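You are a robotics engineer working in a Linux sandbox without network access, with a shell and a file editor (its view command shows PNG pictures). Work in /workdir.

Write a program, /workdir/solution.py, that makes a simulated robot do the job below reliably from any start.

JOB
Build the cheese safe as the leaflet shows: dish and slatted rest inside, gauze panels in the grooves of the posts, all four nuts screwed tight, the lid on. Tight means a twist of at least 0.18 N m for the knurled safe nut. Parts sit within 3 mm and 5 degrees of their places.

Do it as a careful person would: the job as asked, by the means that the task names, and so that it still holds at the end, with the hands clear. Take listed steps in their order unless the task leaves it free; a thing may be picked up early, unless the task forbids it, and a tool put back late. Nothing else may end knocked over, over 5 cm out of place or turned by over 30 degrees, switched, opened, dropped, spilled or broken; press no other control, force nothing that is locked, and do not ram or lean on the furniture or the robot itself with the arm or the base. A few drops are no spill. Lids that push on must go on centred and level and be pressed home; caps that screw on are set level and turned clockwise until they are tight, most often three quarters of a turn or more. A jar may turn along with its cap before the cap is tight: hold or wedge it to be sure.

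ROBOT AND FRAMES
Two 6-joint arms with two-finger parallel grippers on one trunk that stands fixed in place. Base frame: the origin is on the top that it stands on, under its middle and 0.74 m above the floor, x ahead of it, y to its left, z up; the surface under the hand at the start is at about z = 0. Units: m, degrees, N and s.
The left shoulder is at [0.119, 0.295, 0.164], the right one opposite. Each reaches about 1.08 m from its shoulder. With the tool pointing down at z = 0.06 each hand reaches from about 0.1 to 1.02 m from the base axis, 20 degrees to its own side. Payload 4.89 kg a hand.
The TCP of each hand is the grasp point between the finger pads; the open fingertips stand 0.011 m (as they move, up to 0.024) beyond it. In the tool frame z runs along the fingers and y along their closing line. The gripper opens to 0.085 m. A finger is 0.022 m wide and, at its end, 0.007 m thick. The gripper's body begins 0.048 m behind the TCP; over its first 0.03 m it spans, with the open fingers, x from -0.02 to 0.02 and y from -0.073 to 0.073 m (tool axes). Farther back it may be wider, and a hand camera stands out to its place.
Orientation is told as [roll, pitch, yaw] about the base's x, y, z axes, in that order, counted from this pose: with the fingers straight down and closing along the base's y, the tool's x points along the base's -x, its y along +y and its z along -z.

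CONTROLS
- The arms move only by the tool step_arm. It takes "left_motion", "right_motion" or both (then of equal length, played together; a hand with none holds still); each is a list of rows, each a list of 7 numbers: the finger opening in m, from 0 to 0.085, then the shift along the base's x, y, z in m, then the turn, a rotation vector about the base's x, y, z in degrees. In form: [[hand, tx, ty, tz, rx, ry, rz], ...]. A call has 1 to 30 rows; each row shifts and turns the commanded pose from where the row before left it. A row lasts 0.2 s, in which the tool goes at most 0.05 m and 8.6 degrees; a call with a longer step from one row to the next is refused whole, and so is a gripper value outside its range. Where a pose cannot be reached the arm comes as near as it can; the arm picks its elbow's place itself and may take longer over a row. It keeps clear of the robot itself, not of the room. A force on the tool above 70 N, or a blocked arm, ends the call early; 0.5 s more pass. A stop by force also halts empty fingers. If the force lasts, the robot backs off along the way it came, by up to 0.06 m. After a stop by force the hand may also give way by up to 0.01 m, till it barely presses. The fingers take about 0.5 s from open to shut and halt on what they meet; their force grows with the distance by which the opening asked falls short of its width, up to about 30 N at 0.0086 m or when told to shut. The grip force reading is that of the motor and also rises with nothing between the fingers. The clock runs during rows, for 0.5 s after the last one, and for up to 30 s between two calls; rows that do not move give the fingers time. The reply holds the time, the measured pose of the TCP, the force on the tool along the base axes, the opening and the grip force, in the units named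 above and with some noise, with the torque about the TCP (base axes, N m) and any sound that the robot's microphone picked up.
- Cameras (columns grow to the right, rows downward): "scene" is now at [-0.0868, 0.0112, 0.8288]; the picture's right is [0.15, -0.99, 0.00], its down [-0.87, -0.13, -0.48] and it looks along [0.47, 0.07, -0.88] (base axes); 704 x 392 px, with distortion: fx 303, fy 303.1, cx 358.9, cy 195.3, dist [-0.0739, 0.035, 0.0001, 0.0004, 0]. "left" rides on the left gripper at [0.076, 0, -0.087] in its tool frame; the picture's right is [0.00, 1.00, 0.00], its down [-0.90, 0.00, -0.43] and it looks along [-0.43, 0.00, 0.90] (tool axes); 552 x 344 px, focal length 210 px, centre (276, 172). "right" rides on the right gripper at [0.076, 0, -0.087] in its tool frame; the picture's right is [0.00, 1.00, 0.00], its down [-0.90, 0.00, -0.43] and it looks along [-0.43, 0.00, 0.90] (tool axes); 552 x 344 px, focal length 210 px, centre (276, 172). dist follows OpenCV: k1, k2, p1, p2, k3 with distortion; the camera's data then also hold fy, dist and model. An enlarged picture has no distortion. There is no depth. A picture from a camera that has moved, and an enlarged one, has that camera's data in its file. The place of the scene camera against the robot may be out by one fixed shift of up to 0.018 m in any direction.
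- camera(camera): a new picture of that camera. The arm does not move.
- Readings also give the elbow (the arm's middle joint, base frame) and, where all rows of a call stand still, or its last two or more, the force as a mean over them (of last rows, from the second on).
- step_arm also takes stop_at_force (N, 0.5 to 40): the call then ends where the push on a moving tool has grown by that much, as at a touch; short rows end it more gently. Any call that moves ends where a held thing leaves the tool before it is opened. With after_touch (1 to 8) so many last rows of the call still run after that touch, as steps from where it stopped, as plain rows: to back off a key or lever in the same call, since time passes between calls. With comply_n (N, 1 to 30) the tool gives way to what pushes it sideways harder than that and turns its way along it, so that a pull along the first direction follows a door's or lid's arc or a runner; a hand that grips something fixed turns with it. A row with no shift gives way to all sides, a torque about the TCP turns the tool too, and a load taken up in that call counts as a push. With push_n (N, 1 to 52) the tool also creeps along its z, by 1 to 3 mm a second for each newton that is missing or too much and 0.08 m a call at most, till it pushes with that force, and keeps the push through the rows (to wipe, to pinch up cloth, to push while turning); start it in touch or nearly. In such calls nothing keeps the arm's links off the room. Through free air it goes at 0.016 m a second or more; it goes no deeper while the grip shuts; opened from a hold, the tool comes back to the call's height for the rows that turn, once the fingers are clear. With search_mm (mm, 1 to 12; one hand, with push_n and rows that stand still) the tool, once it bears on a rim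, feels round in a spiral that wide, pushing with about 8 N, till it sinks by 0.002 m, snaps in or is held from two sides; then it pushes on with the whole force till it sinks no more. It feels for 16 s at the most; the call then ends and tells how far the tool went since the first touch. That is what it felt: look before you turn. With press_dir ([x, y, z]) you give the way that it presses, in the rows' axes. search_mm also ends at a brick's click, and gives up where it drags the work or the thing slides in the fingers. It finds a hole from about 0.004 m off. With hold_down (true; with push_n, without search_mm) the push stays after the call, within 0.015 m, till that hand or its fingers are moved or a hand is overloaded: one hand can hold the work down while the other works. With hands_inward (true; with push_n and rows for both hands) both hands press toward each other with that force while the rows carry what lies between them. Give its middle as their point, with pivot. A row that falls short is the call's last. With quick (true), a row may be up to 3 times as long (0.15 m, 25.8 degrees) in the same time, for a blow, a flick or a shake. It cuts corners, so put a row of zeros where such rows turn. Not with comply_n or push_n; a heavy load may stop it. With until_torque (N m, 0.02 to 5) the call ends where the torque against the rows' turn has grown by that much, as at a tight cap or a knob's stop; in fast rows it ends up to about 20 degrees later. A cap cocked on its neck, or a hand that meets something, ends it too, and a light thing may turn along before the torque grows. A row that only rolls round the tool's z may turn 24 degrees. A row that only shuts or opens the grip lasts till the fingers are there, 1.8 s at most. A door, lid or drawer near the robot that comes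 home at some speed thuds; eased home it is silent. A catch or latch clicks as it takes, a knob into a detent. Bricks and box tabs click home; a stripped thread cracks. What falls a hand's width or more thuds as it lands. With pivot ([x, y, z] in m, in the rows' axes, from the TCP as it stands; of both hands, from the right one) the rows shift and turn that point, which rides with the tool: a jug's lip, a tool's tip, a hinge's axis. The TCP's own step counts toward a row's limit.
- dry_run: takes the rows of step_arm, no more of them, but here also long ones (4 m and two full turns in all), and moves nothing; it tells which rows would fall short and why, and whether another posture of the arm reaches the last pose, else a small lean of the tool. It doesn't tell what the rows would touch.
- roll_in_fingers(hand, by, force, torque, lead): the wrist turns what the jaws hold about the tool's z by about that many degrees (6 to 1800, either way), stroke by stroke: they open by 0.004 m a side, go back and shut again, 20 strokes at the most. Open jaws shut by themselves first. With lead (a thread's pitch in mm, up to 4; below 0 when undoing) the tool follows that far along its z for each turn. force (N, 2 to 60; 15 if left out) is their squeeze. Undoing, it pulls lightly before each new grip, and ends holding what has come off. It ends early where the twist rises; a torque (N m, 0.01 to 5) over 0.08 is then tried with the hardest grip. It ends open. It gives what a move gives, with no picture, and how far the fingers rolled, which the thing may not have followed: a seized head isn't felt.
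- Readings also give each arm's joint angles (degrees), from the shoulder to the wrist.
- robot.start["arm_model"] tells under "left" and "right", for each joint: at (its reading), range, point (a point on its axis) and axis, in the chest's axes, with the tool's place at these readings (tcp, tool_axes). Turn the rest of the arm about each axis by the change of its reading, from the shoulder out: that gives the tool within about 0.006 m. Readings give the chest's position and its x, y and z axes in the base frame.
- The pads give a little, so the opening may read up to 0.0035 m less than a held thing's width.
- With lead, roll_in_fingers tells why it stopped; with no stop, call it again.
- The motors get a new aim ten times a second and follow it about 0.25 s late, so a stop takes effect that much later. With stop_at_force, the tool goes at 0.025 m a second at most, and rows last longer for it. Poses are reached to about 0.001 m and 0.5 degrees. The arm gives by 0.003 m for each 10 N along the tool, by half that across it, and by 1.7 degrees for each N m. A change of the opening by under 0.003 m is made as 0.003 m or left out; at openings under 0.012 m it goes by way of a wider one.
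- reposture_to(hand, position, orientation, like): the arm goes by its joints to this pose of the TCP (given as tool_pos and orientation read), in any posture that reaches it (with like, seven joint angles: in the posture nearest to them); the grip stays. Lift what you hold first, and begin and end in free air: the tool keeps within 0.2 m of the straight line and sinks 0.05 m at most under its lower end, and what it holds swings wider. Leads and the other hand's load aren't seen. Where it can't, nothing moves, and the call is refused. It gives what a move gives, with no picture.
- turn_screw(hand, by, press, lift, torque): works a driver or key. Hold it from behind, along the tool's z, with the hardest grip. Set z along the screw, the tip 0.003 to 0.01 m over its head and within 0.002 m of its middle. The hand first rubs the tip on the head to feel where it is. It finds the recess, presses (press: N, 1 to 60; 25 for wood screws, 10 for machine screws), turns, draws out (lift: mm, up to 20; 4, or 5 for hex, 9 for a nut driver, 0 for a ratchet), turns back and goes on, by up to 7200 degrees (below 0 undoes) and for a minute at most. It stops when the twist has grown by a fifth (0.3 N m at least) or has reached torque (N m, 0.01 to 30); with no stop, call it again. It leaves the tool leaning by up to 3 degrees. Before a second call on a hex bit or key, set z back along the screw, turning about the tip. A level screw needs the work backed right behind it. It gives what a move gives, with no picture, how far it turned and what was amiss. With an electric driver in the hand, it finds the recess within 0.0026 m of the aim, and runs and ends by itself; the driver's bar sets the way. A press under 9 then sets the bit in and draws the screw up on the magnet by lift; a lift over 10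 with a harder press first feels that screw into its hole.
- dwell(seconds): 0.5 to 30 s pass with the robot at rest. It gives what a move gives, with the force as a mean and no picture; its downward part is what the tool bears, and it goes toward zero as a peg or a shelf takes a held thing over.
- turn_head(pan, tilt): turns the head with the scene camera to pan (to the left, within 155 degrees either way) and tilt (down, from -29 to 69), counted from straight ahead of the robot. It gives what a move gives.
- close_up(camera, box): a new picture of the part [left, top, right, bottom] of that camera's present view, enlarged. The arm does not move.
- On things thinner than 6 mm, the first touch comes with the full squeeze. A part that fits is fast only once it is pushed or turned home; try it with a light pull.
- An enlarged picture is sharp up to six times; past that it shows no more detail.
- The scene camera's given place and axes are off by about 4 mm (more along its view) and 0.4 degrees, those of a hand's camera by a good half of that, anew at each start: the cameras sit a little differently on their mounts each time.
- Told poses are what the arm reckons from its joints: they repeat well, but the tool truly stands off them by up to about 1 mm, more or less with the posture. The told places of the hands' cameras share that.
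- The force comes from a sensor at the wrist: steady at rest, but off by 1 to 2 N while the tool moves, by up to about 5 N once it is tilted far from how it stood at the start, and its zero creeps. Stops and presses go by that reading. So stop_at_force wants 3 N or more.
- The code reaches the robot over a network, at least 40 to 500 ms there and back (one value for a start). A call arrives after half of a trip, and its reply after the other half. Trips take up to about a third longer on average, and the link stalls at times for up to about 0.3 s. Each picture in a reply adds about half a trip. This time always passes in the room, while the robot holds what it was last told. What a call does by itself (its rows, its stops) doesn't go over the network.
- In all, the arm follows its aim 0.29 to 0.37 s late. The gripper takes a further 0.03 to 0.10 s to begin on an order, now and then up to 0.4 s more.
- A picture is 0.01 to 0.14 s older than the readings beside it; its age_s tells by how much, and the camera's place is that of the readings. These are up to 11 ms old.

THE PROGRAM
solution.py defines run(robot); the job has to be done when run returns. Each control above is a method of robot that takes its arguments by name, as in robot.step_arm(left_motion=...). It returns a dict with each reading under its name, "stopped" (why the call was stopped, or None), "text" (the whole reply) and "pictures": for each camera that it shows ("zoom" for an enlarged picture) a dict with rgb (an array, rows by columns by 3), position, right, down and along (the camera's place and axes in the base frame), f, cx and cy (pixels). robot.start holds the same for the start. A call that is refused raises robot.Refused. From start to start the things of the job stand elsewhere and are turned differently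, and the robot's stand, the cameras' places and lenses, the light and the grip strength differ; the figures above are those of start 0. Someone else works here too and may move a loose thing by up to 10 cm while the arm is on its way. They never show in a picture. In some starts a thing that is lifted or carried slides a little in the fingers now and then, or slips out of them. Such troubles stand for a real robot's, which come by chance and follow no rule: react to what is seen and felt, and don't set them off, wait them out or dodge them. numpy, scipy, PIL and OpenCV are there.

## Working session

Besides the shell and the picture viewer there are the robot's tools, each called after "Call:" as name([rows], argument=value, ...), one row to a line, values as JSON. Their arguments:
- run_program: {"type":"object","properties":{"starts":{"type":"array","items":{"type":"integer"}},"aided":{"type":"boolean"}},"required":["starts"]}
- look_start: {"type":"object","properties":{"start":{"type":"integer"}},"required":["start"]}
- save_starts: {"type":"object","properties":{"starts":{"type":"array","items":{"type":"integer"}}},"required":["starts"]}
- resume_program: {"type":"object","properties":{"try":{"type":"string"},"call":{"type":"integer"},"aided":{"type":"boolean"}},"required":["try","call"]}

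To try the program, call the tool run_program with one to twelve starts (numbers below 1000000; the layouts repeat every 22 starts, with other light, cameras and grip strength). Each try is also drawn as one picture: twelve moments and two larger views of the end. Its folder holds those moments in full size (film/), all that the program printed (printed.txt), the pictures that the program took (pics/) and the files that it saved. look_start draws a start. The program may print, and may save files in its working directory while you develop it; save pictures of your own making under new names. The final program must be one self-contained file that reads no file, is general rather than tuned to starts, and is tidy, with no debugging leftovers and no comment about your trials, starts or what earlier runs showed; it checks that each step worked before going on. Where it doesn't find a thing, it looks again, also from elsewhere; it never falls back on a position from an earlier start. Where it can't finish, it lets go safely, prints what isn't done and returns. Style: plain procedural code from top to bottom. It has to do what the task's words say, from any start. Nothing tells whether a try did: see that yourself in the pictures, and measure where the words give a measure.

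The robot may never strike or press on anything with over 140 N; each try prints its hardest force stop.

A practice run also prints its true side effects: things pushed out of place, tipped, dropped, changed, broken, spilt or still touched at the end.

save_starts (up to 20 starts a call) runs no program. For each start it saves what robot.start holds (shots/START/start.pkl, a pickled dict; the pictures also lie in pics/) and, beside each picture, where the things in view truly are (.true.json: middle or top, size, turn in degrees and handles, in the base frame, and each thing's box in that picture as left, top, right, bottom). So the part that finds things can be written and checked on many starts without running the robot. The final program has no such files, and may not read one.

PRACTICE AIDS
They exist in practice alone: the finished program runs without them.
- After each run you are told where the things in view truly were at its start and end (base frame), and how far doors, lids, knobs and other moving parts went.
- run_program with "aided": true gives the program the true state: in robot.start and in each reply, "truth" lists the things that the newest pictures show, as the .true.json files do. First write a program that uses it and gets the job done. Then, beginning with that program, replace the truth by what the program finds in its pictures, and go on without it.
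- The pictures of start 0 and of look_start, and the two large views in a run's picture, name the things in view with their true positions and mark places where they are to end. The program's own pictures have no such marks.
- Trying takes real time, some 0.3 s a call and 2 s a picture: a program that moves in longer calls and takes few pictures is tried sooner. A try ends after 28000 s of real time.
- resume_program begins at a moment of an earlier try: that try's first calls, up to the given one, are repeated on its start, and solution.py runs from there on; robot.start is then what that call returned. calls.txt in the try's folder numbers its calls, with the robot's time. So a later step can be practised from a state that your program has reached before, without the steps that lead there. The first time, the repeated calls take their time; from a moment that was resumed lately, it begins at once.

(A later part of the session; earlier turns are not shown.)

Call:
run_program(starts=[266,267,268,269,270,271,272,273,274,275,276,277])

```text
start 266: the program ran to its end; ended at 1396 s after 664 calls; force stops 0; side effects: none; picture: runs/040_start266/film.png
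truly, at the start (base frame, m): cheese safe base middle [0.21, 0.177, 0.08], turned -27.0 degrees; grooved safe post middle [0.225, 0.584, 0.066], turned 90.0 degrees; grooved safe post middle [0.225, 0.518, 0.066], turned 90.0 degrees; grooved safe post middle [0.225, 0.452, 0.066], turned 90.0 degrees; grooved safe post middle [0.225, 0.386, 0.066], turned 90.0 degrees; long gauze panel middle [0.375, 0.485, 0.063], turned -90.0 degrees; long gauze panel middle [0.44, 0.485, 0.063], turned -90.0 degrees; short gauze panel middle [0.305, 0.554, 0.063], turned -90.0 degrees; short gauze panel middle [0.305, 0.416, 0.063], turned -90.0 degrees; little vinegar dish middle [0.562, 0.373, 0.018], turned 34.0 degrees; slatted cheese rest middle [0.576, 0.61, 0.022], turned 140.0 degrees; safe top frame middle [0.386, -0.185, 0.024], turned -90.0 degrees; cheese safe lid middle [0.242, -0.133, 0.03], turned -90.0 degrees; knurled safe nut middle [0.146, -0.157, 0.009], turned -39.0 degrees; knurled safe nut middle [0.215, -0.299, 0.017], turned -90.0 degrees; knurled safe nut middle [0.271, -0.247, 0.017], turned -90.0 degrees
truly, at the end (base frame, m): cheese safe base middle [0.411, 0.15, 0.08], turned -90.0 degrees; grooved safe post middle [0.474, 0.245, 0.073], turned 180.0 degrees; grooved safe post middle [0.348, 0.056, 0.073], turned 0.0 degrees; grooved safe post middle [0.473, 0.055, 0.073], turned 90.0 degrees; long gauze panel middle [0.473, 0.15, 0.076], turned 89.0 degrees; long gauze panel middle [0.349, 0.151, 0.076], turned 90.0 degrees; short gauze panel middle [0.411, 0.055, 0.076], turned 179.0 degrees; little vinegar dish middle [0.411, 0.15, 0.025], turned 27.0 degrees; slatted cheese rest middle [0.411, 0.15, 0.037], turned 90.0 degrees; safe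 top frame middle [0.411, 0.151, 0.137], turned -91.0 degrees; cheese safe lid middle [0.41, 0.15, 0.157], turned -91.0 degrees; knurled safe nut middle [0.472, 0.055, 0.151], turned -57.0 degrees; knurled safe nut middle [0.348, 0.056, 0.151], turned -84.0 degrees; knurled safe nut middle [0.474, 0.245, 0.151], turned -116.0 degrees; knurled safe nut middle [0.35, 0.246, 0.151], turned 98.0 degrees; cheese safe leaflet middle [0.581, -0.267, 0.133], turned -89.0 degrees
The cheese safe is built.

start 267: the program ran to its end; ended at 1347 s after 648 calls; force stops 0; side effects: none; picture: runs/040_start267/film.png
truly, at the start (base frame, m): cheese safe base middle [0.201, 0.06, 0.08], turned 99.0 degrees; grooved safe post middle [0.275, 0.418, 0.066], turned 90.0 degrees; grooved safe post middle [0.275, 0.352, 0.066], turned 90.0 degrees; grooved safe post middle [0.275, 0.286, 0.066], turned 90.0 degrees; long gauze panel middle [0.425, 0.385, 0.063], turned -90.0 degrees; long gauze panel middle [0.49, 0.385, 0.063], turned -90.0 degrees; short gauze panel middle [0.355, 0.454, 0.063], turned -90.0 degrees; short gauze panel middle [0.355, 0.316, 0.063], turned -90.0 degrees; little vinegar dish middle [0.635, 0.269, 0.018], turned -9.0 degrees; slatted cheese rest middle [0.65, 0.484, 0.026], turned -117.0 degrees; safe top frame middle [0.436, -0.285, 0.024], turned -90.0 degrees; cheese safe lid middle [0.292, -0.233, 0.03], turned -90.0 degrees; knurled safe nut middle [0.099, -0.274, 0.009], turned -4.0 degrees; knurled safe nut middle [0.265, -0.399, 0.017], turned -90.0 degrees; knurled safe nut middle [0.321, -0.347, 0.017], turned -90.0 degrees; knurled safe nut middle [0.321, -0.399, 0.017], turned -90.0 degrees
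truly, at the end (base frame, m): cheese safe base middle [0.406, 0.049, 0.08], turned 90.0 degrees; grooved safe post middle [0.469, 0.143, 0.073], turned -180.0 degrees; grooved safe post middle [0.344, 0.144, 0.073], turned -89.0 degrees; grooved safe post middle [0.344, -0.046, 0.073], turned 1.0 degrees; grooved safe post middle [0.468, -0.047, 0.073], turned 90.0 degrees; long gauze panel middle [0.468, 0.048, 0.076], turned 90.0 degrees; long gauze panel middle [0.344, 0.049, 0.076], turned 90.0 degrees; short gauze panel middle [0.406, -0.046, 0.076], turned -180.0 degrees; little vinegar dish middle [0.406, 0.048, 0.025], turned -13.0 degrees; slatted cheese rest middle [0.406, 0.049, 0.037], turned 90.0 degrees; safe top frame middle [0.407, 0.048, 0.137], turned 90.0 degrees; cheese safe lid middle [0.406, 0.049, 0.157], turned -90.0 degrees; knurled safe nut middle [0.468, 0.143, 0.151], turned -62.0 degrees; knurled safe nut middle [0.468, -0.047, 0.151], turned -55.0 degrees; knurled safe nut middle [0.344, -0.046, 0.151], turned -34.0 degrees; knurled safe nut middle [0.344, 0.144, 0.151], turned -36.0 degrees
The cheese safe is built.

start 268: the program ran to its end; ended at 1258 s after 787 calls; force stops 0; side effects: none; picture: runs/040_start268/film.png
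truly, at the start (base frame, m): cheese safe base middle [0.196, 0.146, 0.08], turned 82.0 degrees; grooved safe post middle [0.275, 0.534, 0.066], turned 90.0 degrees; grooved safe post middle [0.275, 0.468, 0.066], turned 90.0 degrees; grooved safe post middle [0.275, 0.402, 0.066], turned 90.0 degrees; grooved safe post middle [0.275, 0.336, 0.066], turned 90.0 degrees; long gauze panel middle [0.425, 0.435, 0.063], turned -90.0 degrees; long gauze panel middle [0.49, 0.435, 0.063], turned -90.0 degrees; short gauze panel middle [0.355, 0.504, 0.063], turned -90.0 degrees; short gauze panel middle [0.355, 0.366, 0.063], turned -90.0 degrees; little vinegar dish middle [0.618, 0.343, 0.018], turned 3.0 degrees; slatted cheese rest middle [0.632, 0.477, 0.03], turned 117.0 degrees; safe top frame middle [0.436, -0.235, 0.024], turned -90.0 degrees; cheese safe lid middle [0.292, -0.183, 0.03], turned -90.0 degrees; knurled safe nut middle [0.072, -0.177, 0.009], turned 142.0 degrees; knurled safe nut middle [0.265, -0.349, 0.017], turned -90.0 degrees; knurled safe nut middle [0.419, -0.089, 0.01], turned 127.0 degrees
truly, at the end (base frame, m): cheese safe base middle [0.409, 0.098, 0.08], turned 91.0 degrees; grooved safe post middle [0.47, 0.194, 0.073], turned -179.0 degrees; grooved safe post middle [0.346, 0.192, 0.073], turned -88.0 degrees; grooved safe post middle [0.349, 0.002, 0.073], turned 2.0 degrees; grooved safe post middle [0.473, 0.004, 0.073], turned 91.0 degrees; long gauze panel middle [0.551, 0.392, 0.011], turned -138.0 degrees; long gauze panel middle [0.347, 0.097, 0.076], turned 91.0 degrees; short gauze panel middle [0.347, 0.512, 0.063], turned -87.0 degrees; short gauze panel middle [0.354, 0.375, 0.063], turned -87.0 degrees; little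 vinegar dish middle [0.409, 0.098, 0.025], turned -60.0 degrees; slatted cheese rest middle [0.409, 0.098, 0.037], turned 91.0 degrees; safe top frame middle [0.436, -0.235, 0.024], turned -90.0 degrees; cheese safe lid middle [0.292, -0.183, 0.03], turned -90.0 degrees; knurled safe nut middle [0.072, -0.177, 0.009], turned 142.0 degrees; knurled safe nut middle [0.265, -0.349, 0.017], turned -90.0 degrees; knurled safe nut middle [0.419, -0.089, 0.01], turned 127.0 degrees
solution.py:1601: UserWarning: Gimbal lock detected. Setting third angle to zero since it is not possible to uniquely determine all angles.
  plan = plan_scoop(hand, name)
Stopped because the long 0 could not be set in. Not yet in place: long, short, short, frame, nut, nut, nut, nut, lid.

start 269: the program ran to its end; ended at 1640 s after 729 calls; force stops 0; side effects: none; picture: runs/040_start269/film.png
truly, at the start (base frame, m): cheese safe base middle [0.215, 0.055, 0.08], turned -102.0 degrees; grooved safe post middle [0.275, 0.434, 0.066], turned 90.0 degrees; grooved safe post middle [0.275, 0.368, 0.066], turned 90.0 degrees; grooved safe post middle [0.275, 0.302, 0.066], turned 90.0 degrees; grooved safe post middle [0.275, 0.236, 0.066], turned 90.0 degrees; long gauze panel middle [0.425, 0.335, 0.063], turned -90.0 degrees; long gauze panel middle [0.49, 0.335, 0.063], turned -90.0 degrees; short gauze panel middle [0.355, 0.404, 0.063], turned -90.0 degrees; short gauze panel middle [0.355, 0.266, 0.063], turned -90.0 degrees; little vinegar dish middle [0.636, 0.251, 0.018], turned -103.0 degrees; slatted cheese rest middle [0.626, 0.422, 0.03], turned 100.0 degrees; safe top frame middle [0.436, -0.335, 0.024], turned -90.0 degrees; cheese safe lid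 middle [0.292, -0.283, 0.03], turned -90.0 degrees; knurled safe nut middle [0.21, -0.43, 0.009], turned -160.0 degrees; knurled safe nut middle [0.277, -0.421, 0.017], turned 100.0 degrees; knurled safe nut middle [0.321, -0.397, 0.017], turned -90.0 degrees
truly, at the end (base frame, m): cheese safe base middle [0.408, -0.003, 0.08], turned -90.0 degrees; grooved safe post middle [0.346, 0.092, 0.073], turned 0.0 degrees; grooved safe post middle [0.346, -0.099, 0.073], turned 0.0 degrees; grooved safe post middle [0.47, -0.099, 0.073], turned 91.0 degrees; grooved safe post middle [0.47, 0.091, 0.073], turned 180.0 degrees; long gauze panel middle [0.47, -0.004, 0.076], turned 90.0 degrees; long gauze panel middle [0.346, -0.004, 0.076], turned 90.0 degrees; short gauze panel middle [0.407, -0.099, 0.076], turned -180.0 degrees; short gauze panel middle [0.409, 0.091, 0.076], turned 180.0 degrees; little vinegar dish middle [0.408, -0.003, 0.025], turned -105.0 degrees; slatted cheese rest middle [0.408, -0.003, 0.037], turned -90.0 degrees; safe top frame middle [0.408, -0.004, 0.137], turned 90.0 degrees; cheese safe lid middle [0.408, -0.003, 0.157], turned -90.0 degrees; knurled safe nut middle [0.47, 0.091, 0.151], turned -134.0 degrees; knurled safe nut middle [0.346, 0.092, 0.151], turned 168.0 degrees; knurled safe nut middle [0.47, -0.099, 0.151], turned -34.0 degrees
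The cheese safe is built.

start 270: the program ran to its end; ended at 1383 s after 645 calls; force stops 0; side effects: none; picture: runs/040_start270/film.png
truly, at the start (base frame, m): cheese safe base middle [0.192, 0.049, 0.08], turned 93.0 degrees; grooved safe post middle [0.225, 0.484, 0.066], turned 90.0 degrees; grooved safe post middle [0.225, 0.418, 0.066], turned 90.0 degrees; grooved safe post middle [0.225, 0.352, 0.066], turned 90.0 degrees; grooved safe post middle [0.225, 0.286, 0.066], turned 90.0 degrees; long gauze panel middle [0.375, 0.385, 0.063], turned -90.0 degrees; long gauze panel middle [0.44, 0.385, 0.063], turned -90.0 degrees; short gauze panel middle [0.305, 0.454, 0.063], turned -90.0 degrees; short gauze panel middle [0.305, 0.316, 0.063], turned -90.0 degrees; little vinegar dish middle [0.542, 0.299, 0.018], turned 124.0 degrees; slatted cheese rest middle [0.595, 0.425, 0.03], turned 93.0 degrees; safe top frame middle [0.386, -0.285, 0.024], turned -90.0 degrees; cheese safe lid middle [0.242, -0.233, 0.03], turned -90.0 degrees; knurled safe nut middle [0.176, -0.392, 0.009], turned 153.0 degrees; knurled safe nut middle [0.271, -0.347, 0.017], turned -90.0 degrees; knurled safe nut middle [0.271, -0.399, 0.017], turned -90.0 degrees
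truly, at the end (base frame, m): cheese safe base middle [0.409, 0.051, 0.08], turned 89.0 degrees; grooved safe post middle [0.472, 0.145, 0.073], turned 179.0 degrees; grooved safe post middle [0.348, 0.147, 0.073], turned -90.0 degrees; grooved safe post middle [0.345, -0.043, 0.073], turned -1.0 degrees; grooved safe post middle [0.469, -0.045, 0.073], turned 89.0 degrees; long gauze panel middle [0.471, 0.051, 0.076], turned 89.0 degrees; long gauze panel middle [0.347, 0.052, 0.076], turned 89.0 degrees; short gauze panel middle [0.408, -0.044, 0.076], turned 179.0 degrees; little vinegar dish middle [0.408, 0.052, 0.025], turned 68.0 degrees; slatted cheese rest middle [0.408, 0.052, 0.037], turned -91.0 degrees; safe top frame middle [0.408, 0.051, 0.137], turned -91.0 degrees; cheese safe lid middle [0.408, 0.052, 0.157], turned -91.0 degrees; knurled safe nut middle [0.345, -0.043, 0.151], turned -59.0 degrees; knurled safe nut middle [0.469, -0.045, 0.151], turned 167.0 degrees; knurled safe nut middle [0.472, 0.145, 0.151], turned 107.0 degrees; knurled safe nut middle [0.348, 0.147, 0.151], turned -18.0 degrees
solution.py:1230: UserWarning: Gimbal lock detected. Setting third angle to zero since it is not possible to uniquely determine all angles.
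  T, share = fits(kind, T, pics, (shift,) * 3 + (lean,) * 3, [name])
solution.py:1258: UserWarning: Gimbal lock detected. Setting third angle to zero since it is not possible to uniquely determine all angles.
  T, share = identify(name, kind, pics, noted + look_alikes(kind, hunt(kind, pics, place, 0.02, [name])[0]))
The cheese safe is built.

start 271: the program ran to its end; ended at 1505 s after 688 calls; force stops 0; side effects: none; picture: runs/040_start271/film.png
truly, at the start (base frame, m): cheese safe base middle [0.2, 0.059, 0.08], turned -126.0 degrees; grooved safe post middle [0.275, 0.534, 0.066], turned 90.0 degrees; grooved safe post middle [0.275, 0.468, 0.066], turned 90.0 degrees; grooved safe post middle [0.275, 0.402, 0.066], turned 90.0 degrees; grooved safe post middle [0.275, 0.336, 0.066], turned 90.0 degrees; long gauze panel middle [0.425, 0.435, 0.063], turned -90.0 degrees; long gauze panel middle [0.49, 0.435, 0.063], turned -90.0 degrees; short gauze panel middle [0.355, 0.504, 0.063], turned -90.0 degrees; short gauze panel middle [0.355, 0.366, 0.063], turned -90.0 degrees; little vinegar dish middle [0.607, 0.298, 0.018], turned 68.0 degrees; slatted cheese rest middle [0.622, 0.446, 0.03], turned 93.0 degrees; safe top frame middle [0.436, -0.235, 0.024], turned -90.0 degrees; cheese safe lid middle [0.292, -0.183, 0.03], turned -90.0 degrees; knurled safe nut middle [0.246, -0.356, 0.017], turned 89.0 degrees; knurled safe nut middle [0.321, -0.297, 0.017], turned -90.0 degrees; knurled safe nut middle [0.321, -0.349, 0.017], turned -90.0 degrees
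truly, at the end (base frame, m): cheese safe base middle [0.408, 0.102, 0.08], turned -91.0 degrees; grooved safe post middle [0.471, 0.197, 0.073], turned 179.0 degrees; grooved safe post middle [0.347, 0.198, 0.073], turned -91.0 degrees; grooved safe post middle [0.344, 0.008, 0.073], turned -2.0 degrees; grooved safe post middle [0.469, 0.007, 0.073], turned 89.0 degrees; long gauze panel middle [0.47, 0.102, 0.076], turned 89.0 degrees; long gauze panel middle [0.346, 0.102, 0.076], turned 89.0 degrees; short gauze panel middle [0.406, 0.007, 0.076], turned 180.0 degrees; little vinegar dish middle [0.407, 0.102, 0.025], turned 45.0 degrees; slatted cheese rest middle [0.408, 0.102, 0.037], turned -91.0 degrees; safe top frame middle [0.407, 0.103, 0.137], turned -91.0 degrees; cheese safe lid middle [0.407, 0.102, 0.157], turned -91.0 degrees; knurled safe nut middle [0.345, 0.008, 0.151], turned 8.0 degrees; knurled safe nut middle [0.471, 0.197, 0.151], turned 119.0 degrees; knurled safe nut middle [0.347, 0.198, 0.151], turned -92.0 degrees; knurled safe nut middle [0.469, 0.007, 0.151], turned -58.0 degrees
The cheese safe is built.

start 272: the program ran to its end; ended at 1414 s after 677 calls; force stops 0; side effects: none; picture: runs/040_start272/film.png
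truly, at the start (base frame, m): cheese safe base middle [0.212, 0.044, 0.08], turned 88.0 degrees; grooved safe post middle [0.275, 0.484, 0.066], turned 90.0 degrees; grooved safe post middle [0.275, 0.418, 0.066], turned 90.0 degrees; grooved safe post middle [0.275, 0.352, 0.066], turned 90.0 degrees; grooved safe post middle [0.275, 0.286, 0.066], turned 90.0 degrees; long gauze panel middle [0.425, 0.385, 0.063], turned -90.0 degrees; long gauze panel middle [0.49, 0.385, 0.063], turned -90.0 degrees; short gauze panel middle [0.355, 0.454, 0.063], turned -90.0 degrees; short gauze panel middle [0.355, 0.316, 0.063], turned -90.0 degrees; little vinegar dish middle [0.581, 0.27, 0.018], turned 28.0 degrees; slatted cheese rest middle [0.624, 0.4, 0.03], turned 106.0 degrees; safe top frame middle [0.436, -0.285, 0.024], turned -90.0 degrees; cheese safe lid middle [0.292, -0.233, 0.03], turned -90.0 degrees; knurled safe nut middle [0.241, -0.394, 0.017], turned -30.0 degrees; knurled safe nut middle [0.321, -0.347, 0.017], turned -90.0 degrees; knurled safe nut middle [0.321, -0.399, 0.017], turned -90.0 degrees
truly, at the end (base frame, m): cheese safe base middle [0.408, 0.049, 0.08], turned 89.0 degrees; grooved safe post middle [0.471, 0.143, 0.073], turned 179.0 degrees; grooved safe post middle [0.345, -0.046, 0.073], turned -1.0 degrees; grooved safe post middle [0.469, -0.047, 0.073], turned 89.0 degrees; long gauze panel middle [0.47, 0.048, 0.076], turned 89.0 degrees; long gauze panel middle [0.346, 0.049, 0.076], turned 89.0 degrees; short gauze panel middle [0.407, -0.047, 0.076], turned 179.0 degrees; short gauze panel middle [0.41, 0.144, 0.076], turned 179.0 degrees; little vinegar dish middle [0.408, 0.049, 0.025], turned -24.0 degrees; slatted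 cheese rest middle [0.408, 0.049, 0.037], turned 89.0 degrees; safe top frame middle [0.408, 0.049, 0.137], turned -90.0 degrees; cheese safe lid middle [0.408, 0.049, 0.157], turned -91.0 degrees; knurled safe nut middle [0.345, -0.045, 0.151], turned 143.0 degrees; knurled safe nut middle [0.347, 0.145, 0.151], turned 4.0 degrees; knurled safe nut middle [0.471, 0.143, 0.151], turned -28.0 degrees; knurled safe nut middle [0.469, -0.047, 0.151], turned -42.0 degrees
The cheese safe is built.

start 273: the program ran to its end; ended at 1571 s after 713 calls; force stops 0; side effects: none; picture: runs/040_start273/film.png
truly, at the start (base frame, m): cheese safe base middle [0.201, 0.023, 0.08], turned 116.0 degrees; grooved safe post middle [0.275, 0.434, 0.066], turned 90.0 degrees; grooved safe post middle [0.275, 0.368, 0.066], turned 90.0 degrees; grooved safe post middle [0.275, 0.302, 0.066], turned 90.0 degrees; grooved safe post middle [0.275, 0.236, 0.066], turned 90.0 degrees; long gauze panel middle [0.425, 0.335, 0.063], turned -90.0 degrees; long gauze panel middle [0.49, 0.335, 0.063], turned -90.0 degrees; short gauze panel middle [0.355, 0.404, 0.063], turned -90.0 degrees; short gauze panel middle [0.355, 0.266, 0.063], turned -90.0 degrees; little vinegar dish middle [0.644, 0.26, 0.018], turned -96.0 degrees; slatted cheese rest middle [0.617, 0.424, 0.026], turned -65.0 degrees; safe top frame middle [0.436, -0.335, 0.024], turned -90.0 degrees; cheese safe lid middle [0.292, -0.283, 0.03], turned -90.0 degrees; knurled safe nut middle [0.23, -0.46, 0.01], turned 58.0 degrees; knurled safe nut middle [0.321, -0.397, 0.017], turned -90.0 degrees; knurled safe nut middle [0.321, -0.449, 0.017], turned -90.0 degrees
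truly, at the end (base frame, m): cheese safe base middle [0.406, 0.004, 0.08], turned 90.0 degrees; grooved safe post middle [0.468, 0.1, 0.073], turned -180.0 degrees; grooved safe post middle [0.344, 0.099, 0.073], turned -90.0 degrees; grooved safe post middle [0.345, -0.091, 0.073], turned 1.0 degrees; grooved safe post middle [0.469, -0.09, 0.073], turned 90.0 degrees; long gauze panel middle [0.469, 0.005, 0.076], turned 91.0 degrees; long gauze panel middle [0.344, 0.004, 0.076], turned 90.0 degrees; short gauze panel middle [0.408, -0.09, 0.076], turned -180.0 degrees; little vinegar dish middle [0.406, 0.004, 0.025], turned -156.0 degrees; slatted cheese rest middle [0.406, 0.004, 0.037], turned -90.0 degrees; safe top frame middle [0.406, 0.004, 0.137], turned 90.0 degrees; cheese safe lid middle [0.406, 0.004, 0.157], turned -90.0 degrees; knurled safe nut middle [0.468, 0.1, 0.151], turned -20.0 degrees; knurled safe nut middle [0.469, -0.09, 0.151], turned 41.0 degrees; knurled safe nut middle [0.344, 0.099, 0.151], turned -15.0 degrees; knurled safe nut middle [0.345, -0.091, 0.151], turned -13.0 degrees
solution.py:1230: UserWarning: Gimbal lock detected. Setting third angle to zero since it is not possible to uniquely determine all angles.
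  T, share = fits(kind, T, pics, (shift,) * 3 + (lean,) * 3, [name])
solution.py:1258: UserWarning: Gimbal lock detected. Setting third angle to zero since it is not possible to uniquely determine all angles.
  T, share = identify(name, kind, pics, noted + look_alikes(kind, hunt(kind, pics, place, 0.02, [name])[0]))
The cheese safe is built.

start 274: the program ran to its end; ended at 1684 s after 704 calls; force stops 0; side effects: none; picture: runs/040_start274/film.png
truly, at the start (base frame, m): cheese safe base middle [0.211, 0.13, 0.08], turned 81.0 degrees; grooved safe post middle [0.275, 0.584, 0.066], turned 90.0 degrees; grooved safe post middle [0.275, 0.518, 0.066], turned 90.0 degrees; grooved safe post middle [0.275, 0.452, 0.066], turned 90.0 degrees; grooved safe post middle [0.275, 0.386, 0.066], turned 90.0 degrees; long gauze panel middle [0.425, 0.485, 0.063], turned -90.0 degrees; long gauze panel middle [0.49, 0.485, 0.063], turned -90.0 degrees; short gauze panel middle [0.355, 0.554, 0.063], turned -90.0 degrees; short gauze panel middle [0.355, 0.416, 0.063], turned -90.0 degrees; little vinegar dish middle [0.596, 0.342, 0.014], turned 166.0 degrees; slatted cheese rest middle [0.638, 0.572, 0.026], turned 64.0 degrees; safe top frame middle [0.436, -0.185, 0.024], turned -90.0 degrees; cheese safe lid middle [0.292, -0.133, 0.03], turned -90.0 degrees; knurled safe nut middle [0.15, -0.145, 0.009], turned 36.0 degrees; knurled safe nut middle [0.244, -0.313, 0.017], turned -121.0 degrees; knurled safe nut middle [0.313, -0.253, 0.017], turned 44.0 degrees
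truly, at the end (base frame, m): cheese safe base middle [0.398, 0.153, 0.08], turned 96.0 degrees; grooved safe post middle [0.45, 0.255, 0.073], turned -174.0 degrees; grooved safe post middle [0.327, 0.241, 0.073], turned -85.0 degrees; grooved safe post middle [0.346, 0.052, 0.073], turned 6.0 degrees; grooved safe post middle [0.47, 0.065, 0.073], turned 96.0 degrees; long gauze panel middle [0.46, 0.16, 0.076], turned 96.0 degrees; short gauze panel middle [0.408, 0.059, 0.076], turned -174.0 degrees; short gauze panel middle [0.389, 0.247, 0.076], turned -174.0 degrees; little vinegar dish middle [0.398, 0.154, 0.025], turned -167.0 degrees; slatted cheese rest middle [0.398, 0.154, 0.037], turned -84.0 degrees; safe top frame middle [0.398, 0.153, 0.137], turned -84.0 degrees; cheese safe lid middle [0.398, 0.153, 0.157], turned -84.0 degrees; knurled safe nut middle [0.469, 0.065, 0.151], turned -6.0 degrees; knurled safe nut middle [0.346, 0.053, 0.151], turned -86.0 degrees; knurled safe nut middle [0.327, 0.242, 0.151], turned 53.0 degrees; knurled safe nut middle [0.45, 0.254, 0.151], turned -9.0 degrees
The cheese safe is built.

start 275: the program ran to its end; ended at 1342 s after 643 calls; force stops 0; side effects: none; picture: runs/040_start275/film.png
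truly, at the start (base frame, m): cheese safe base middle [0.194, -0.01, 0.08], turned -176.0 degrees; grooved safe post middle [0.225, 0.484, 0.066], turned 90.0 degrees; grooved safe post middle [0.225, 0.418, 0.066], turned 90.0 degrees; grooved safe post middle [0.225, 0.352, 0.066], turned 90.0 degrees; grooved safe post middle [0.225, 0.286, 0.066], turned 90.0 degrees; long gauze panel middle [0.375, 0.385, 0.063], turned -90.0 degrees; long gauze panel middle [0.44, 0.385, 0.063], turned -90.0 degrees; short gauze panel middle [0.305, 0.454, 0.063], turned -90.0 degrees; short gauze panel middle [0.305, 0.316, 0.063], turned -90.0 degrees; little vinegar dish middle [0.606, 0.246, 0.014], turned -132.0 degrees; slatted cheese rest middle [0.571, 0.403, 0.03], turned 100.0 degrees; safe top frame middle [0.386, -0.285, 0.024], turned -90.0 degrees; cheese safe lid middle [0.242, -0.233, 0.03], turned -90.0 degrees; knurled safe nut middle [0.092, -0.314, 0.009], turned 161.0 degrees; knurled safe nut middle [0.401, -0.136, 0.009], turned 173.0 degrees; knurled safe nut middle [0.271, -0.347, 0.017], turned -90.0 degrees
truly, at the end (base frame, m): cheese safe base middle [0.409, 0.055, 0.08], turned -88.0 degrees; grooved safe post middle [0.469, 0.151, 0.073], turned -178.0 degrees; grooved safe post middle [0.345, 0.148, 0.073], turned -87.0 degrees; grooved safe post middle [0.35, -0.042, 0.073], turned 3.0 degrees; grooved safe post middle [0.475, -0.039, 0.073], turned 92.0 degrees; long gauze panel middle [0.472, 0.057, 0.076], turned 92.0 degrees; long gauze panel middle [0.348, 0.053, 0.076], turned 92.0 degrees; short gauze panel middle [0.413, -0.04, 0.076], turned -179.0 degrees; little vinegar dish middle [0.409, 0.055, 0.025], turned -126.0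 degrees; slatted cheese rest middle [0.41, 0.055, 0.037], turned -88.0 degrees; safe top frame middle [0.409, 0.055, 0.137], turned -88.0 degrees; cheese safe lid middle [0.409, 0.054, 0.157], turned -88.0 degrees; knurled safe nut middle [0.35, -0.042, 0.151], turned 83.0 degrees; knurled safe nut middle [0.468, 0.152, 0.151], turned 108.0 degrees; knurled safe nut middle [0.474, -0.038, 0.151], turned -36.0 degrees; knurled safe nut middle [0.345, 0.148, 0.151], turned -13.0 degrees
The cheese safe is built.

start 276: the program ran to its end; ended at 698 s after 420 calls; force stops 0; side effects: none; picture: runs/040_start276/film.png
truly, at the start (base frame, m): cheese safe base middle [0.167, 0.071, 0.08], turned -102.0 degrees; grooved safe post middle [0.225, 0.534, 0.066], turned 90.0 degrees; grooved safe post middle [0.225, 0.468, 0.066], turned 90.0 degrees; grooved safe post middle [0.225, 0.402, 0.066], turned 90.0 degrees; grooved safe post middle [0.225, 0.336, 0.066], turned 90.0 degrees; long gauze panel middle [0.375, 0.435, 0.063], turned -90.0 degrees; long gauze panel middle [0.44, 0.435, 0.063], turned -90.0 degrees; short gauze panel middle [0.305, 0.504, 0.063], turned -90.0 degrees; short gauze panel middle [0.305, 0.366, 0.063], turned -90.0 degrees; little vinegar dish middle [0.6, 0.366, 0.018], turned 94.0 degrees; slatted cheese rest middle [0.554, 0.484, 0.03], turned -92.0 degrees; safe top frame middle [0.386, -0.235, 0.024], turned -90.0 degrees; cheese safe lid middle [0.242, -0.183, 0.03], turned -90.0 degrees; knurled safe nut middle [0.117, -0.251, 0.009], turned 101.0 degrees; knurled safe nut middle [0.225, -0.342, 0.017], turned -102.0 degrees; knurled safe nut middle [0.271, -0.297, 0.017], turned -90.0 degrees
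truly, at the end (base frame, m): cheese safe base middle [0.41, 0.1, 0.08], turned -90.0 degrees; grooved safe post middle [0.348, 0.004, 0.073], turned 0.0 degrees; grooved safe post middle [0.472, 0.004, 0.073], turned 180.0 degrees; grooved safe post middle [0.348, 0.194, 0.073], turned 0.0 degrees; grooved safe post middle [0.276, 0.375, 0.02], turned 169.0 degrees; long gauze panel middle [0.375, 0.435, 0.063], turned -90.0 degrees; long gauze panel middle [0.44, 0.435, 0.063], turned -90.0 degrees; short gauze panel middle [0.305, 0.504, 0.063], turned -90.0 degrees; short gauze panel middle [0.305, 0.366, 0.063], turned -91.0 degrees; little vinegar dish middle [0.41, 0.1, 0.025], turned 113.0 degrees; slatted cheese rest middle [0.41, 0.1, 0.037], turned 90.0 degrees; safe top frame middle [0.386, -0.235, 0.024], turned -90.0 degrees; cheese safe lid middle [0.242, -0.183, 0.03], turned -90.0 degrees; knurled safe nut middle [0.117, -0.251, 0.009], turned 101.0 degrees; knurled safe nut middle [0.225, -0.342, 0.017], turned -102.0 degrees; knurled safe nut middle [0.271, -0.297, 0.017], turned -90.0 degrees
Stopped because no hand can take the post 4. Not yet in place: post, long, long, short, short, frame, nut, nut, nut, nut, lid.

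start 277: the program ran to its end; ended at 1468 s after 782 calls; force stops 0; side effects: none; picture: runs/040_start277/film.png
truly, at the start (base frame, m): cheese safe base middle [0.251, 0.161, 0.08], turned -124.0 degrees; grooved safe post middle [0.225, 0.584, 0.066], turned 90.0 degrees; grooved safe post middle [0.225, 0.518, 0.066], turned 90.0 degrees; grooved safe post middle [0.225, 0.452, 0.066], turned 90.0 degrees; grooved safe post middle [0.225, 0.386, 0.066], turned 90.0 degrees; long gauze panel middle [0.375, 0.485, 0.063], turned -90.0 degrees; long gauze panel middle [0.44, 0.485, 0.063], turned -90.0 degrees; short gauze panel middle [0.305, 0.554, 0.063], turned -90.0 degrees; short gauze panel middle [0.305, 0.416, 0.063], turned -90.0 degrees; little vinegar dish middle [0.566, 0.367, 0.018], turned 29.0 degrees; slatted cheese rest middle [0.601, 0.56, 0.027], turned 107.0 degrees; safe top frame middle [0.386, -0.185, 0.024], turned -90.0 degrees; cheese safe lid middle [0.242, -0.133, 0.03], turned -90.0 degrees; knurled safe nut middle [0.197, -0.255, 0.017], turned 10.0 degrees; knurled safe nut middle [0.215, -0.299, 0.017], turned -90.0 degrees; knurled safe nut middle [0.256, -0.248, 0.017], turned 43.0 degrees
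truly, at the end (base frame, m): cheese safe base middle [0.41, 0.152, 0.08], turned -90.0 degrees; grooved safe post middle [0.472, 0.246, 0.073], turned -179.0 degrees; grooved safe post middle [0.348, 0.057, 0.073], turned 0.0 degrees; grooved safe post middle [0.348, 0.247, 0.073], turned -92.0 degrees; grooved safe post middle [0.471, 0.056, 0.073], turned 90.0 degrees; long gauze panel middle [0.472, 0.151, 0.076], turned 90.0 degrees; long gauze panel middle [0.348, 0.152, 0.076], turned 90.0 degrees; short gauze panel middle [0.305, 0.554, 0.063], turned -90.0 degrees; short gauze panel middle [0.416, 0.345, 0.011], turned -112.0 degrees; little vinegar dish middle [0.409, 0.151, 0.025], turned 4.0 degrees; slatted cheese rest middle [0.41, 0.152, 0.037], turned -90.0 degrees; safe top frame middle [0.386, -0.185, 0.024], turned -90.0 degrees; cheese safe lid middle [0.242, -0.133, 0.03], turned -90.0 degrees; knurled safe nut middle [0.197, -0.255, 0.017], turned 10.0 degrees; knurled safe nut middle [0.215, -0.299, 0.017], turned -90.0 degrees; knurled safe nut middle [0.256, -0.248, 0.017], turned 43.0 degrees
Stopped because the short 2 could not be set in. Not yet in place: short, short, frame, nut, nut, nut, nut, lid.
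```

```bash
cd /workdir; for s in 266 267 268 269 270 271 272 273 274 275 276 277; do echo "== $s"; grep -E "SLIP|TROUBLE|STUCK|LEEWAY|HARD|scoop" runs/040_start$s/log.txt | cut -c1-190 | head -24; done
```

```text
== 266
== 267
 658.8 SLIP frame tool [372.7 -283.8 198.7 | 0.0 -0.3 89.7] F [0.0, -0.4, 0.3] T [0.04, 0.0, 0.01] w 0.0248 g 0 stopped in row 6 (right hand): the held thing left the tool; None
 658.8 TROUBLE the frame slipped out of the fingers
== 268
 524.1 SLIP long 0 tool [493.9 353.2 319.7 | -1.4 -15.6 39.7] F [2.1, -0.1, -0.1] T [0.0, 0.29, 0.05] w 0.0000 g 32 stopped in row 12 (left hand): the held thing left the tool; None
 524.1 TROUBLE the long 0 slipped out of the fingers
 575.4 scoop plan long 0 cost 2.95 [52.5 0.0 -18.4 | 0.0 0.0 180.0] under [560.2 445.1 31.3 | -35.0 0.2 47.8] lift [ 0.044 -0.039  0.086]
 588.3 TROUBLE the fingers did not get round the long 0
 629.2 scoop plan long 0 cost 3.35 [-52.5 0.0 127.4 | 180.0 0.0 180.0] under [565.4 298.4 32.0 | 35.0 -0.1 47.8] lift [-0.043  0.039  0.084]
 645.1 scooped tool [523.0 338.2 114.3 | 35.9 -0.4 48.2] F [2.7, -0.9, 1.0] T [0.06, 0.23, 0.05] w 0.0299 g 0
 649.6 TROUBLE the fingers did not get hold of the long 0
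 688.4 scoop plan long 0 cost 3.27 [-26.2 0.0 127.4 | 180.0 0.0 180.0] under [564.9 334.9 32.2 | 35.0 0.2 41.0] lift [-0.038  0.044  0.085]
 700.7 TROUBLE the fingers did not get round the long 0
 739.8 scoop plan long 0 cost 2.60 [0.0 0.0 -18.4 | 0.0 0.0 180.0] under [585.2 351.8 31.5 | 35.0 0.3 41.1] lift [-0.038  0.044  0.086]
 751.8 TROUBLE the fingers did not get round the long 0
 791.0 scoop plan long 0 cost 3.49 [52.5 0.0 127.4 | 180.0 0.0 180.0] under [557.5 463.7 31.9 | -35.0 0.1 41.1] lift [ 0.039 -0.044  0.085]
 802.5 TROUBLE the fingers did not get round the long 0
 843.3 scoop plan long 0 cost 3.95 [-26.2 0.0 127.4 | 180.0 0.0 180.0] under [564.8 334.8 32.1 | 35.0 -0.0 41.1] lift [-0.038  0.044  0.084]
 855.6 TROUBLE the fingers did not get round the long 0
 895.9 scoop plan long 0 cost 3.22 [-26.2 0.0 -18.4 | 0.0 0.0 180.0] under [565.4 334.5 31.7 | 35.0 0.2 41.1] lift [-0.038  0.044  0.086]
 908.0 TROUBLE the fingers did not get round the long 0
 947.6 scoop plan long 0 cost 4.35 [105.9 0.0 70.8 | 0.0 -90.0 0.0] under [604.2 458.0 31.7 | -35.0 0.5 -48.9] lift [-0.064 -0.058  0.139]
 961.2 TROUBLE the fingers did not get round the long 0
1002.9 scoop plan long 0 cost 3.87 [105.9 0.0 54.5 | 180.0 90.0 0.0] under [614.3 446.4 31.4 | -35.0 -0.3 -48.9] lift [-0.066 -0.056  0.139]
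1016.5 TROUBLE the fingers did not get round the long 0
1058.3 scoop plan long 0 cost 5.98 [0.0 0.0 127.4 | 180.0 0.0 180.0] under [584.7 352.1 31.6 | 35.0 0.1 41.1] lift [-0.038  0.044  0.084]
1071.0 TROUBLE the fingers did not get round the long 0
1110.9 scoop plan long 0 cost 3.17 [-52.5 0.0 -18.4 | 0.0 0.0 180.0] under [548.4 314.3 32.0 | 45.0 0.4 41.1] lift [-0.029  0.033  0.074]
== 269
 210.0 SLIP rest tool [625.3 422.5 227.3 | -0.2 -0.2 100.0] F [-0.5, 0.4, -0.1] T [-0.07, -0.07, 0.0] w 0.0000 g 35 stopped in row 4 (left hand): the held thing left the tool;  None
 210.0 TROUBLE the rest slipped out of the fingers
 293.1 SLIP post 4 tool [275.5 232.2 279.1 | -0.1 -1.4 0.1] F [0.4, -0.5, -0.4] T [0.06, 0.05, 0.0] w 0.0000 g 33 stopped in row 6 (left hand): the held thing left the tool;  None
 293.1 TROUBLE the post 4 slipped out of the fingers
 510.9 SLIP post 7 tool [275.4 427.8 160.2 | 0.4 -17.3 89.4] F [-1.3, 0.0, 1.5] T [-0.06, -0.2, -0.06] w 0.0000 g 32 stopped in row 10 (left hand): the held thing left the tool; None
 510.9 TROUBLE the post 7 slipped out of the fingers
 634.0 SLIP long 1 tool [490.4 328.9 161.1 | -0.1 -15.1 90.3] F [-0.2, -0.3, 1.5] T [0.01, -0.05, -0.01] w 0.0000 g 31 stopped in row 10 (left hand): the held thing left the tool; None
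 634.0 TROUBLE the long 1 slipped out of the fingers
 785.3 TROUBLE the short 2 is not where it was
== 270
== 271
 303.4 SLIP post 5 tool [274.2 402.4 160.9 | -0.1 -1.6 -0.8] F [-0.1, -0.3, -0.4] T [0.03, 0.01, -0.01] w 0.0000 g 30 stopped in row 9 (left hand): the held thing left the tool;  None
 303.4 TROUBLE the post 5 slipped out of the fingers
 797.1 SLIP nut 1 tool [320.1 -348.8 65.5 | 0.2 0.3 -14.3] F [0.3, -1.1, -0.3] T [0.12, 0.05, -0.01] w 0.0000 g 34 stopped in row 8 (right hand): the held thing left the tool; None
 797.1 TROUBLE the nut 1 slipped out of the fingers
== 272
1347.8 TROUBLE the lid is not where it was
== 273
 747.7 TROUBLE the nut 1 is not where it was
 812.9 TROUBLE the fingers did not get round the nut 1
 855.2 TROUBLE the fingers did not get round the nut 1
 896.7 TROUBLE the fingers did not get round the nut 1
== 274
 224.5 TROUBLE the rest 11 is not where it was
1277.7 TROUBLE the safe is not where it was
== 275
== 276
 203.6 SLIP rest tool [555.8 485.0 99.6 | 1.0 0.1 88.1] F [-0.3, -0.1, -1.2] T [0.0, -0.04, 0.0] w 0.0000 g 26 stopped in row 10 (left hand): the held thing left the tool; None
 203.6 TROUBLE the rest slipped out of the fingers
 280.4 SLIP post 4 tool [317.1 265.4 287.5 | 0.2 14.4 0.1] F [0.0, -0.5, -1.2] T [0.04, 0.05, -0.02] w 0.0000 g 24 stopped in row 9 (left hand): the held thing left the tool;  None
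 280.4 TROUBLE the post 4 slipped out of the fingers
 369.1 STUCK post 4 [265.8 316.6 22.8 | 1.3 -86.6 -103.3]
 376.3 TROUBLE the post 5 is not where it was
 474.1 STUCK post 4 [265.8 316.6 22.8 | 1.3 -86.6 -103.3]
 490.1 TROUBLE the fingers did not get round the post 6
 587.9 STUCK post 4 [265.8 316.6 22.8 | 1.3 -86.6 -103.3]
 603.8 LEEWAY 0.004
 657.3 STUCK post 4 [265.8 316.6 22.8 | 1.3 -86.6 -103.3]
 659.2 LEEWAY 0.004
 675.1 STUCK post 4 [265.8 316.6 22.8 | 1.3 -86.6 -103.3]
 677.1 LEEWAY 0.009
 693.1 STUCK post 4 [265.8 316.6 22.8 | 1.3 -86.6 -103.3]
 695.3 LEEWAY 0.009
== 277
 323.9 TROUBLE the post 5 is not where it was
 730.5 SLIP short 2 tool [379.0 321.9 279.3 | -0.3 -0.3 34.9] F [-0.4, 0.7, -0.5] T [-0.11, -0.04, 0.01] w 0.0000 g 31 stopped in row 12 (left hand): the held thing left the tool; None
 730.5 TROUBLE the short 2 slipped out of the fingers
 787.7 scoop plan short 2 cost 3.02 [32.7 0.0 -18.4 | 0.0 0.0 0.0] under [479.3 352.1 32.7 | -45.0 6.1 -112.1] lift [-0.044  0.009  0.076]
 804.8 TROUBLE the fingers did not get round the short 2
 852.0 scoop plan short 2 cost 3.09 [32.7 0.0 -18.4 | 0.0 0.0 0.0] under [479.2 352.3 32.9 | -45.0 5.9 -112.1] lift [-0.044  0.009  0.075]
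 868.7 TROUBLE the fingers did not get round the short 2
 915.7 scoop plan short 2 cost 3.25 [-32.7 0.0 -18.4 | 0.0 0.0 180.0] under [475.5 354.1 32.6 | -35.0 5.7 -112.1] lift [-0.058  0.013  0.088]
 931.7 TROUBLE the fingers did not get round the short 2
 978.3 scoop plan short 2 cost 4.45 [-32.7 0.0 -18.4 | 0.0 0.0 180.0] under [479.3 352.3 33.6 | -45.0 6.0 -112.1] lift [-0.044  0.009  0.075]
 994.5 TROUBLE the fingers did not get round the short 2
1041.3 scoop plan short 2 cost 4.79 [-32.7 0.0 -18.4 | 0.0 0.0 180.0] under [474.6 353.7 33.3 | -35.0 5.9 -112.2] lift [-0.058  0.013  0.087]
1057.7 TROUBLE the fingers did not get round the short 2
1104.3 scoop plan short 2 cost 4.68 [-32.7 0.0 -18.4 | 0.0 0.0 180.0] under [478.2 352.3 33.1 | -45.0 5.9 -112.1] lift [-0.044  0.009  0.075]
1120.4 TROUBLE the fingers did not get round the short 2
1167.9 scoop plan short 2 cost 5.00 [-32.7 0.0 -18.4 | 0.0 0.0 180.0] under [478.0 352.2 32.7 | -45.0 5.7 -112.2] lift [-0.044  0.009  0.075]
1184.2 TROUBLE the fingers did not get round the short 2
1230.8 scoop plan short 2 cost 4.17 [-32.7 0.0 -18.4 | 0.0 0.0 180.0] under [474.0 353.7 32.7 | -35.0 5.9 -112.2] lift [-0.058  0.013  0.088]
1246.9 TROUBLE the fingers did not get round the short 2
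1293.4 scoop plan short 2 cost 7.52 [-32.7 0.0 -18.4 | 0.0 0.0 180.0] under [474.1 353.9 33.0 | -35.0 5.8 -112.1] lift [-0.058  0.013  0.087]
1310.3 TROUBLE the fingers did not get round the short 2
1358.0 scoop plan short 2 cost 3.34 [32.7 0.0 -18.4 | 0.0 0.0 0.0] under [474.1 354.0 33.4 | -35.0 6.0 -112.1] lift [-0.058  0.013  0.087]
1374.1 TROUBLE the fingers did not get round the short 2
1421.7 scoop plan short 2 cost 4.00 [32.7 0.0 -18.4 | 0.0 0.0 0.0] under [474.1 353.7 33.1 | -35.0 5.9 -112.1] lift [-0.058  0.013  0.088]
```

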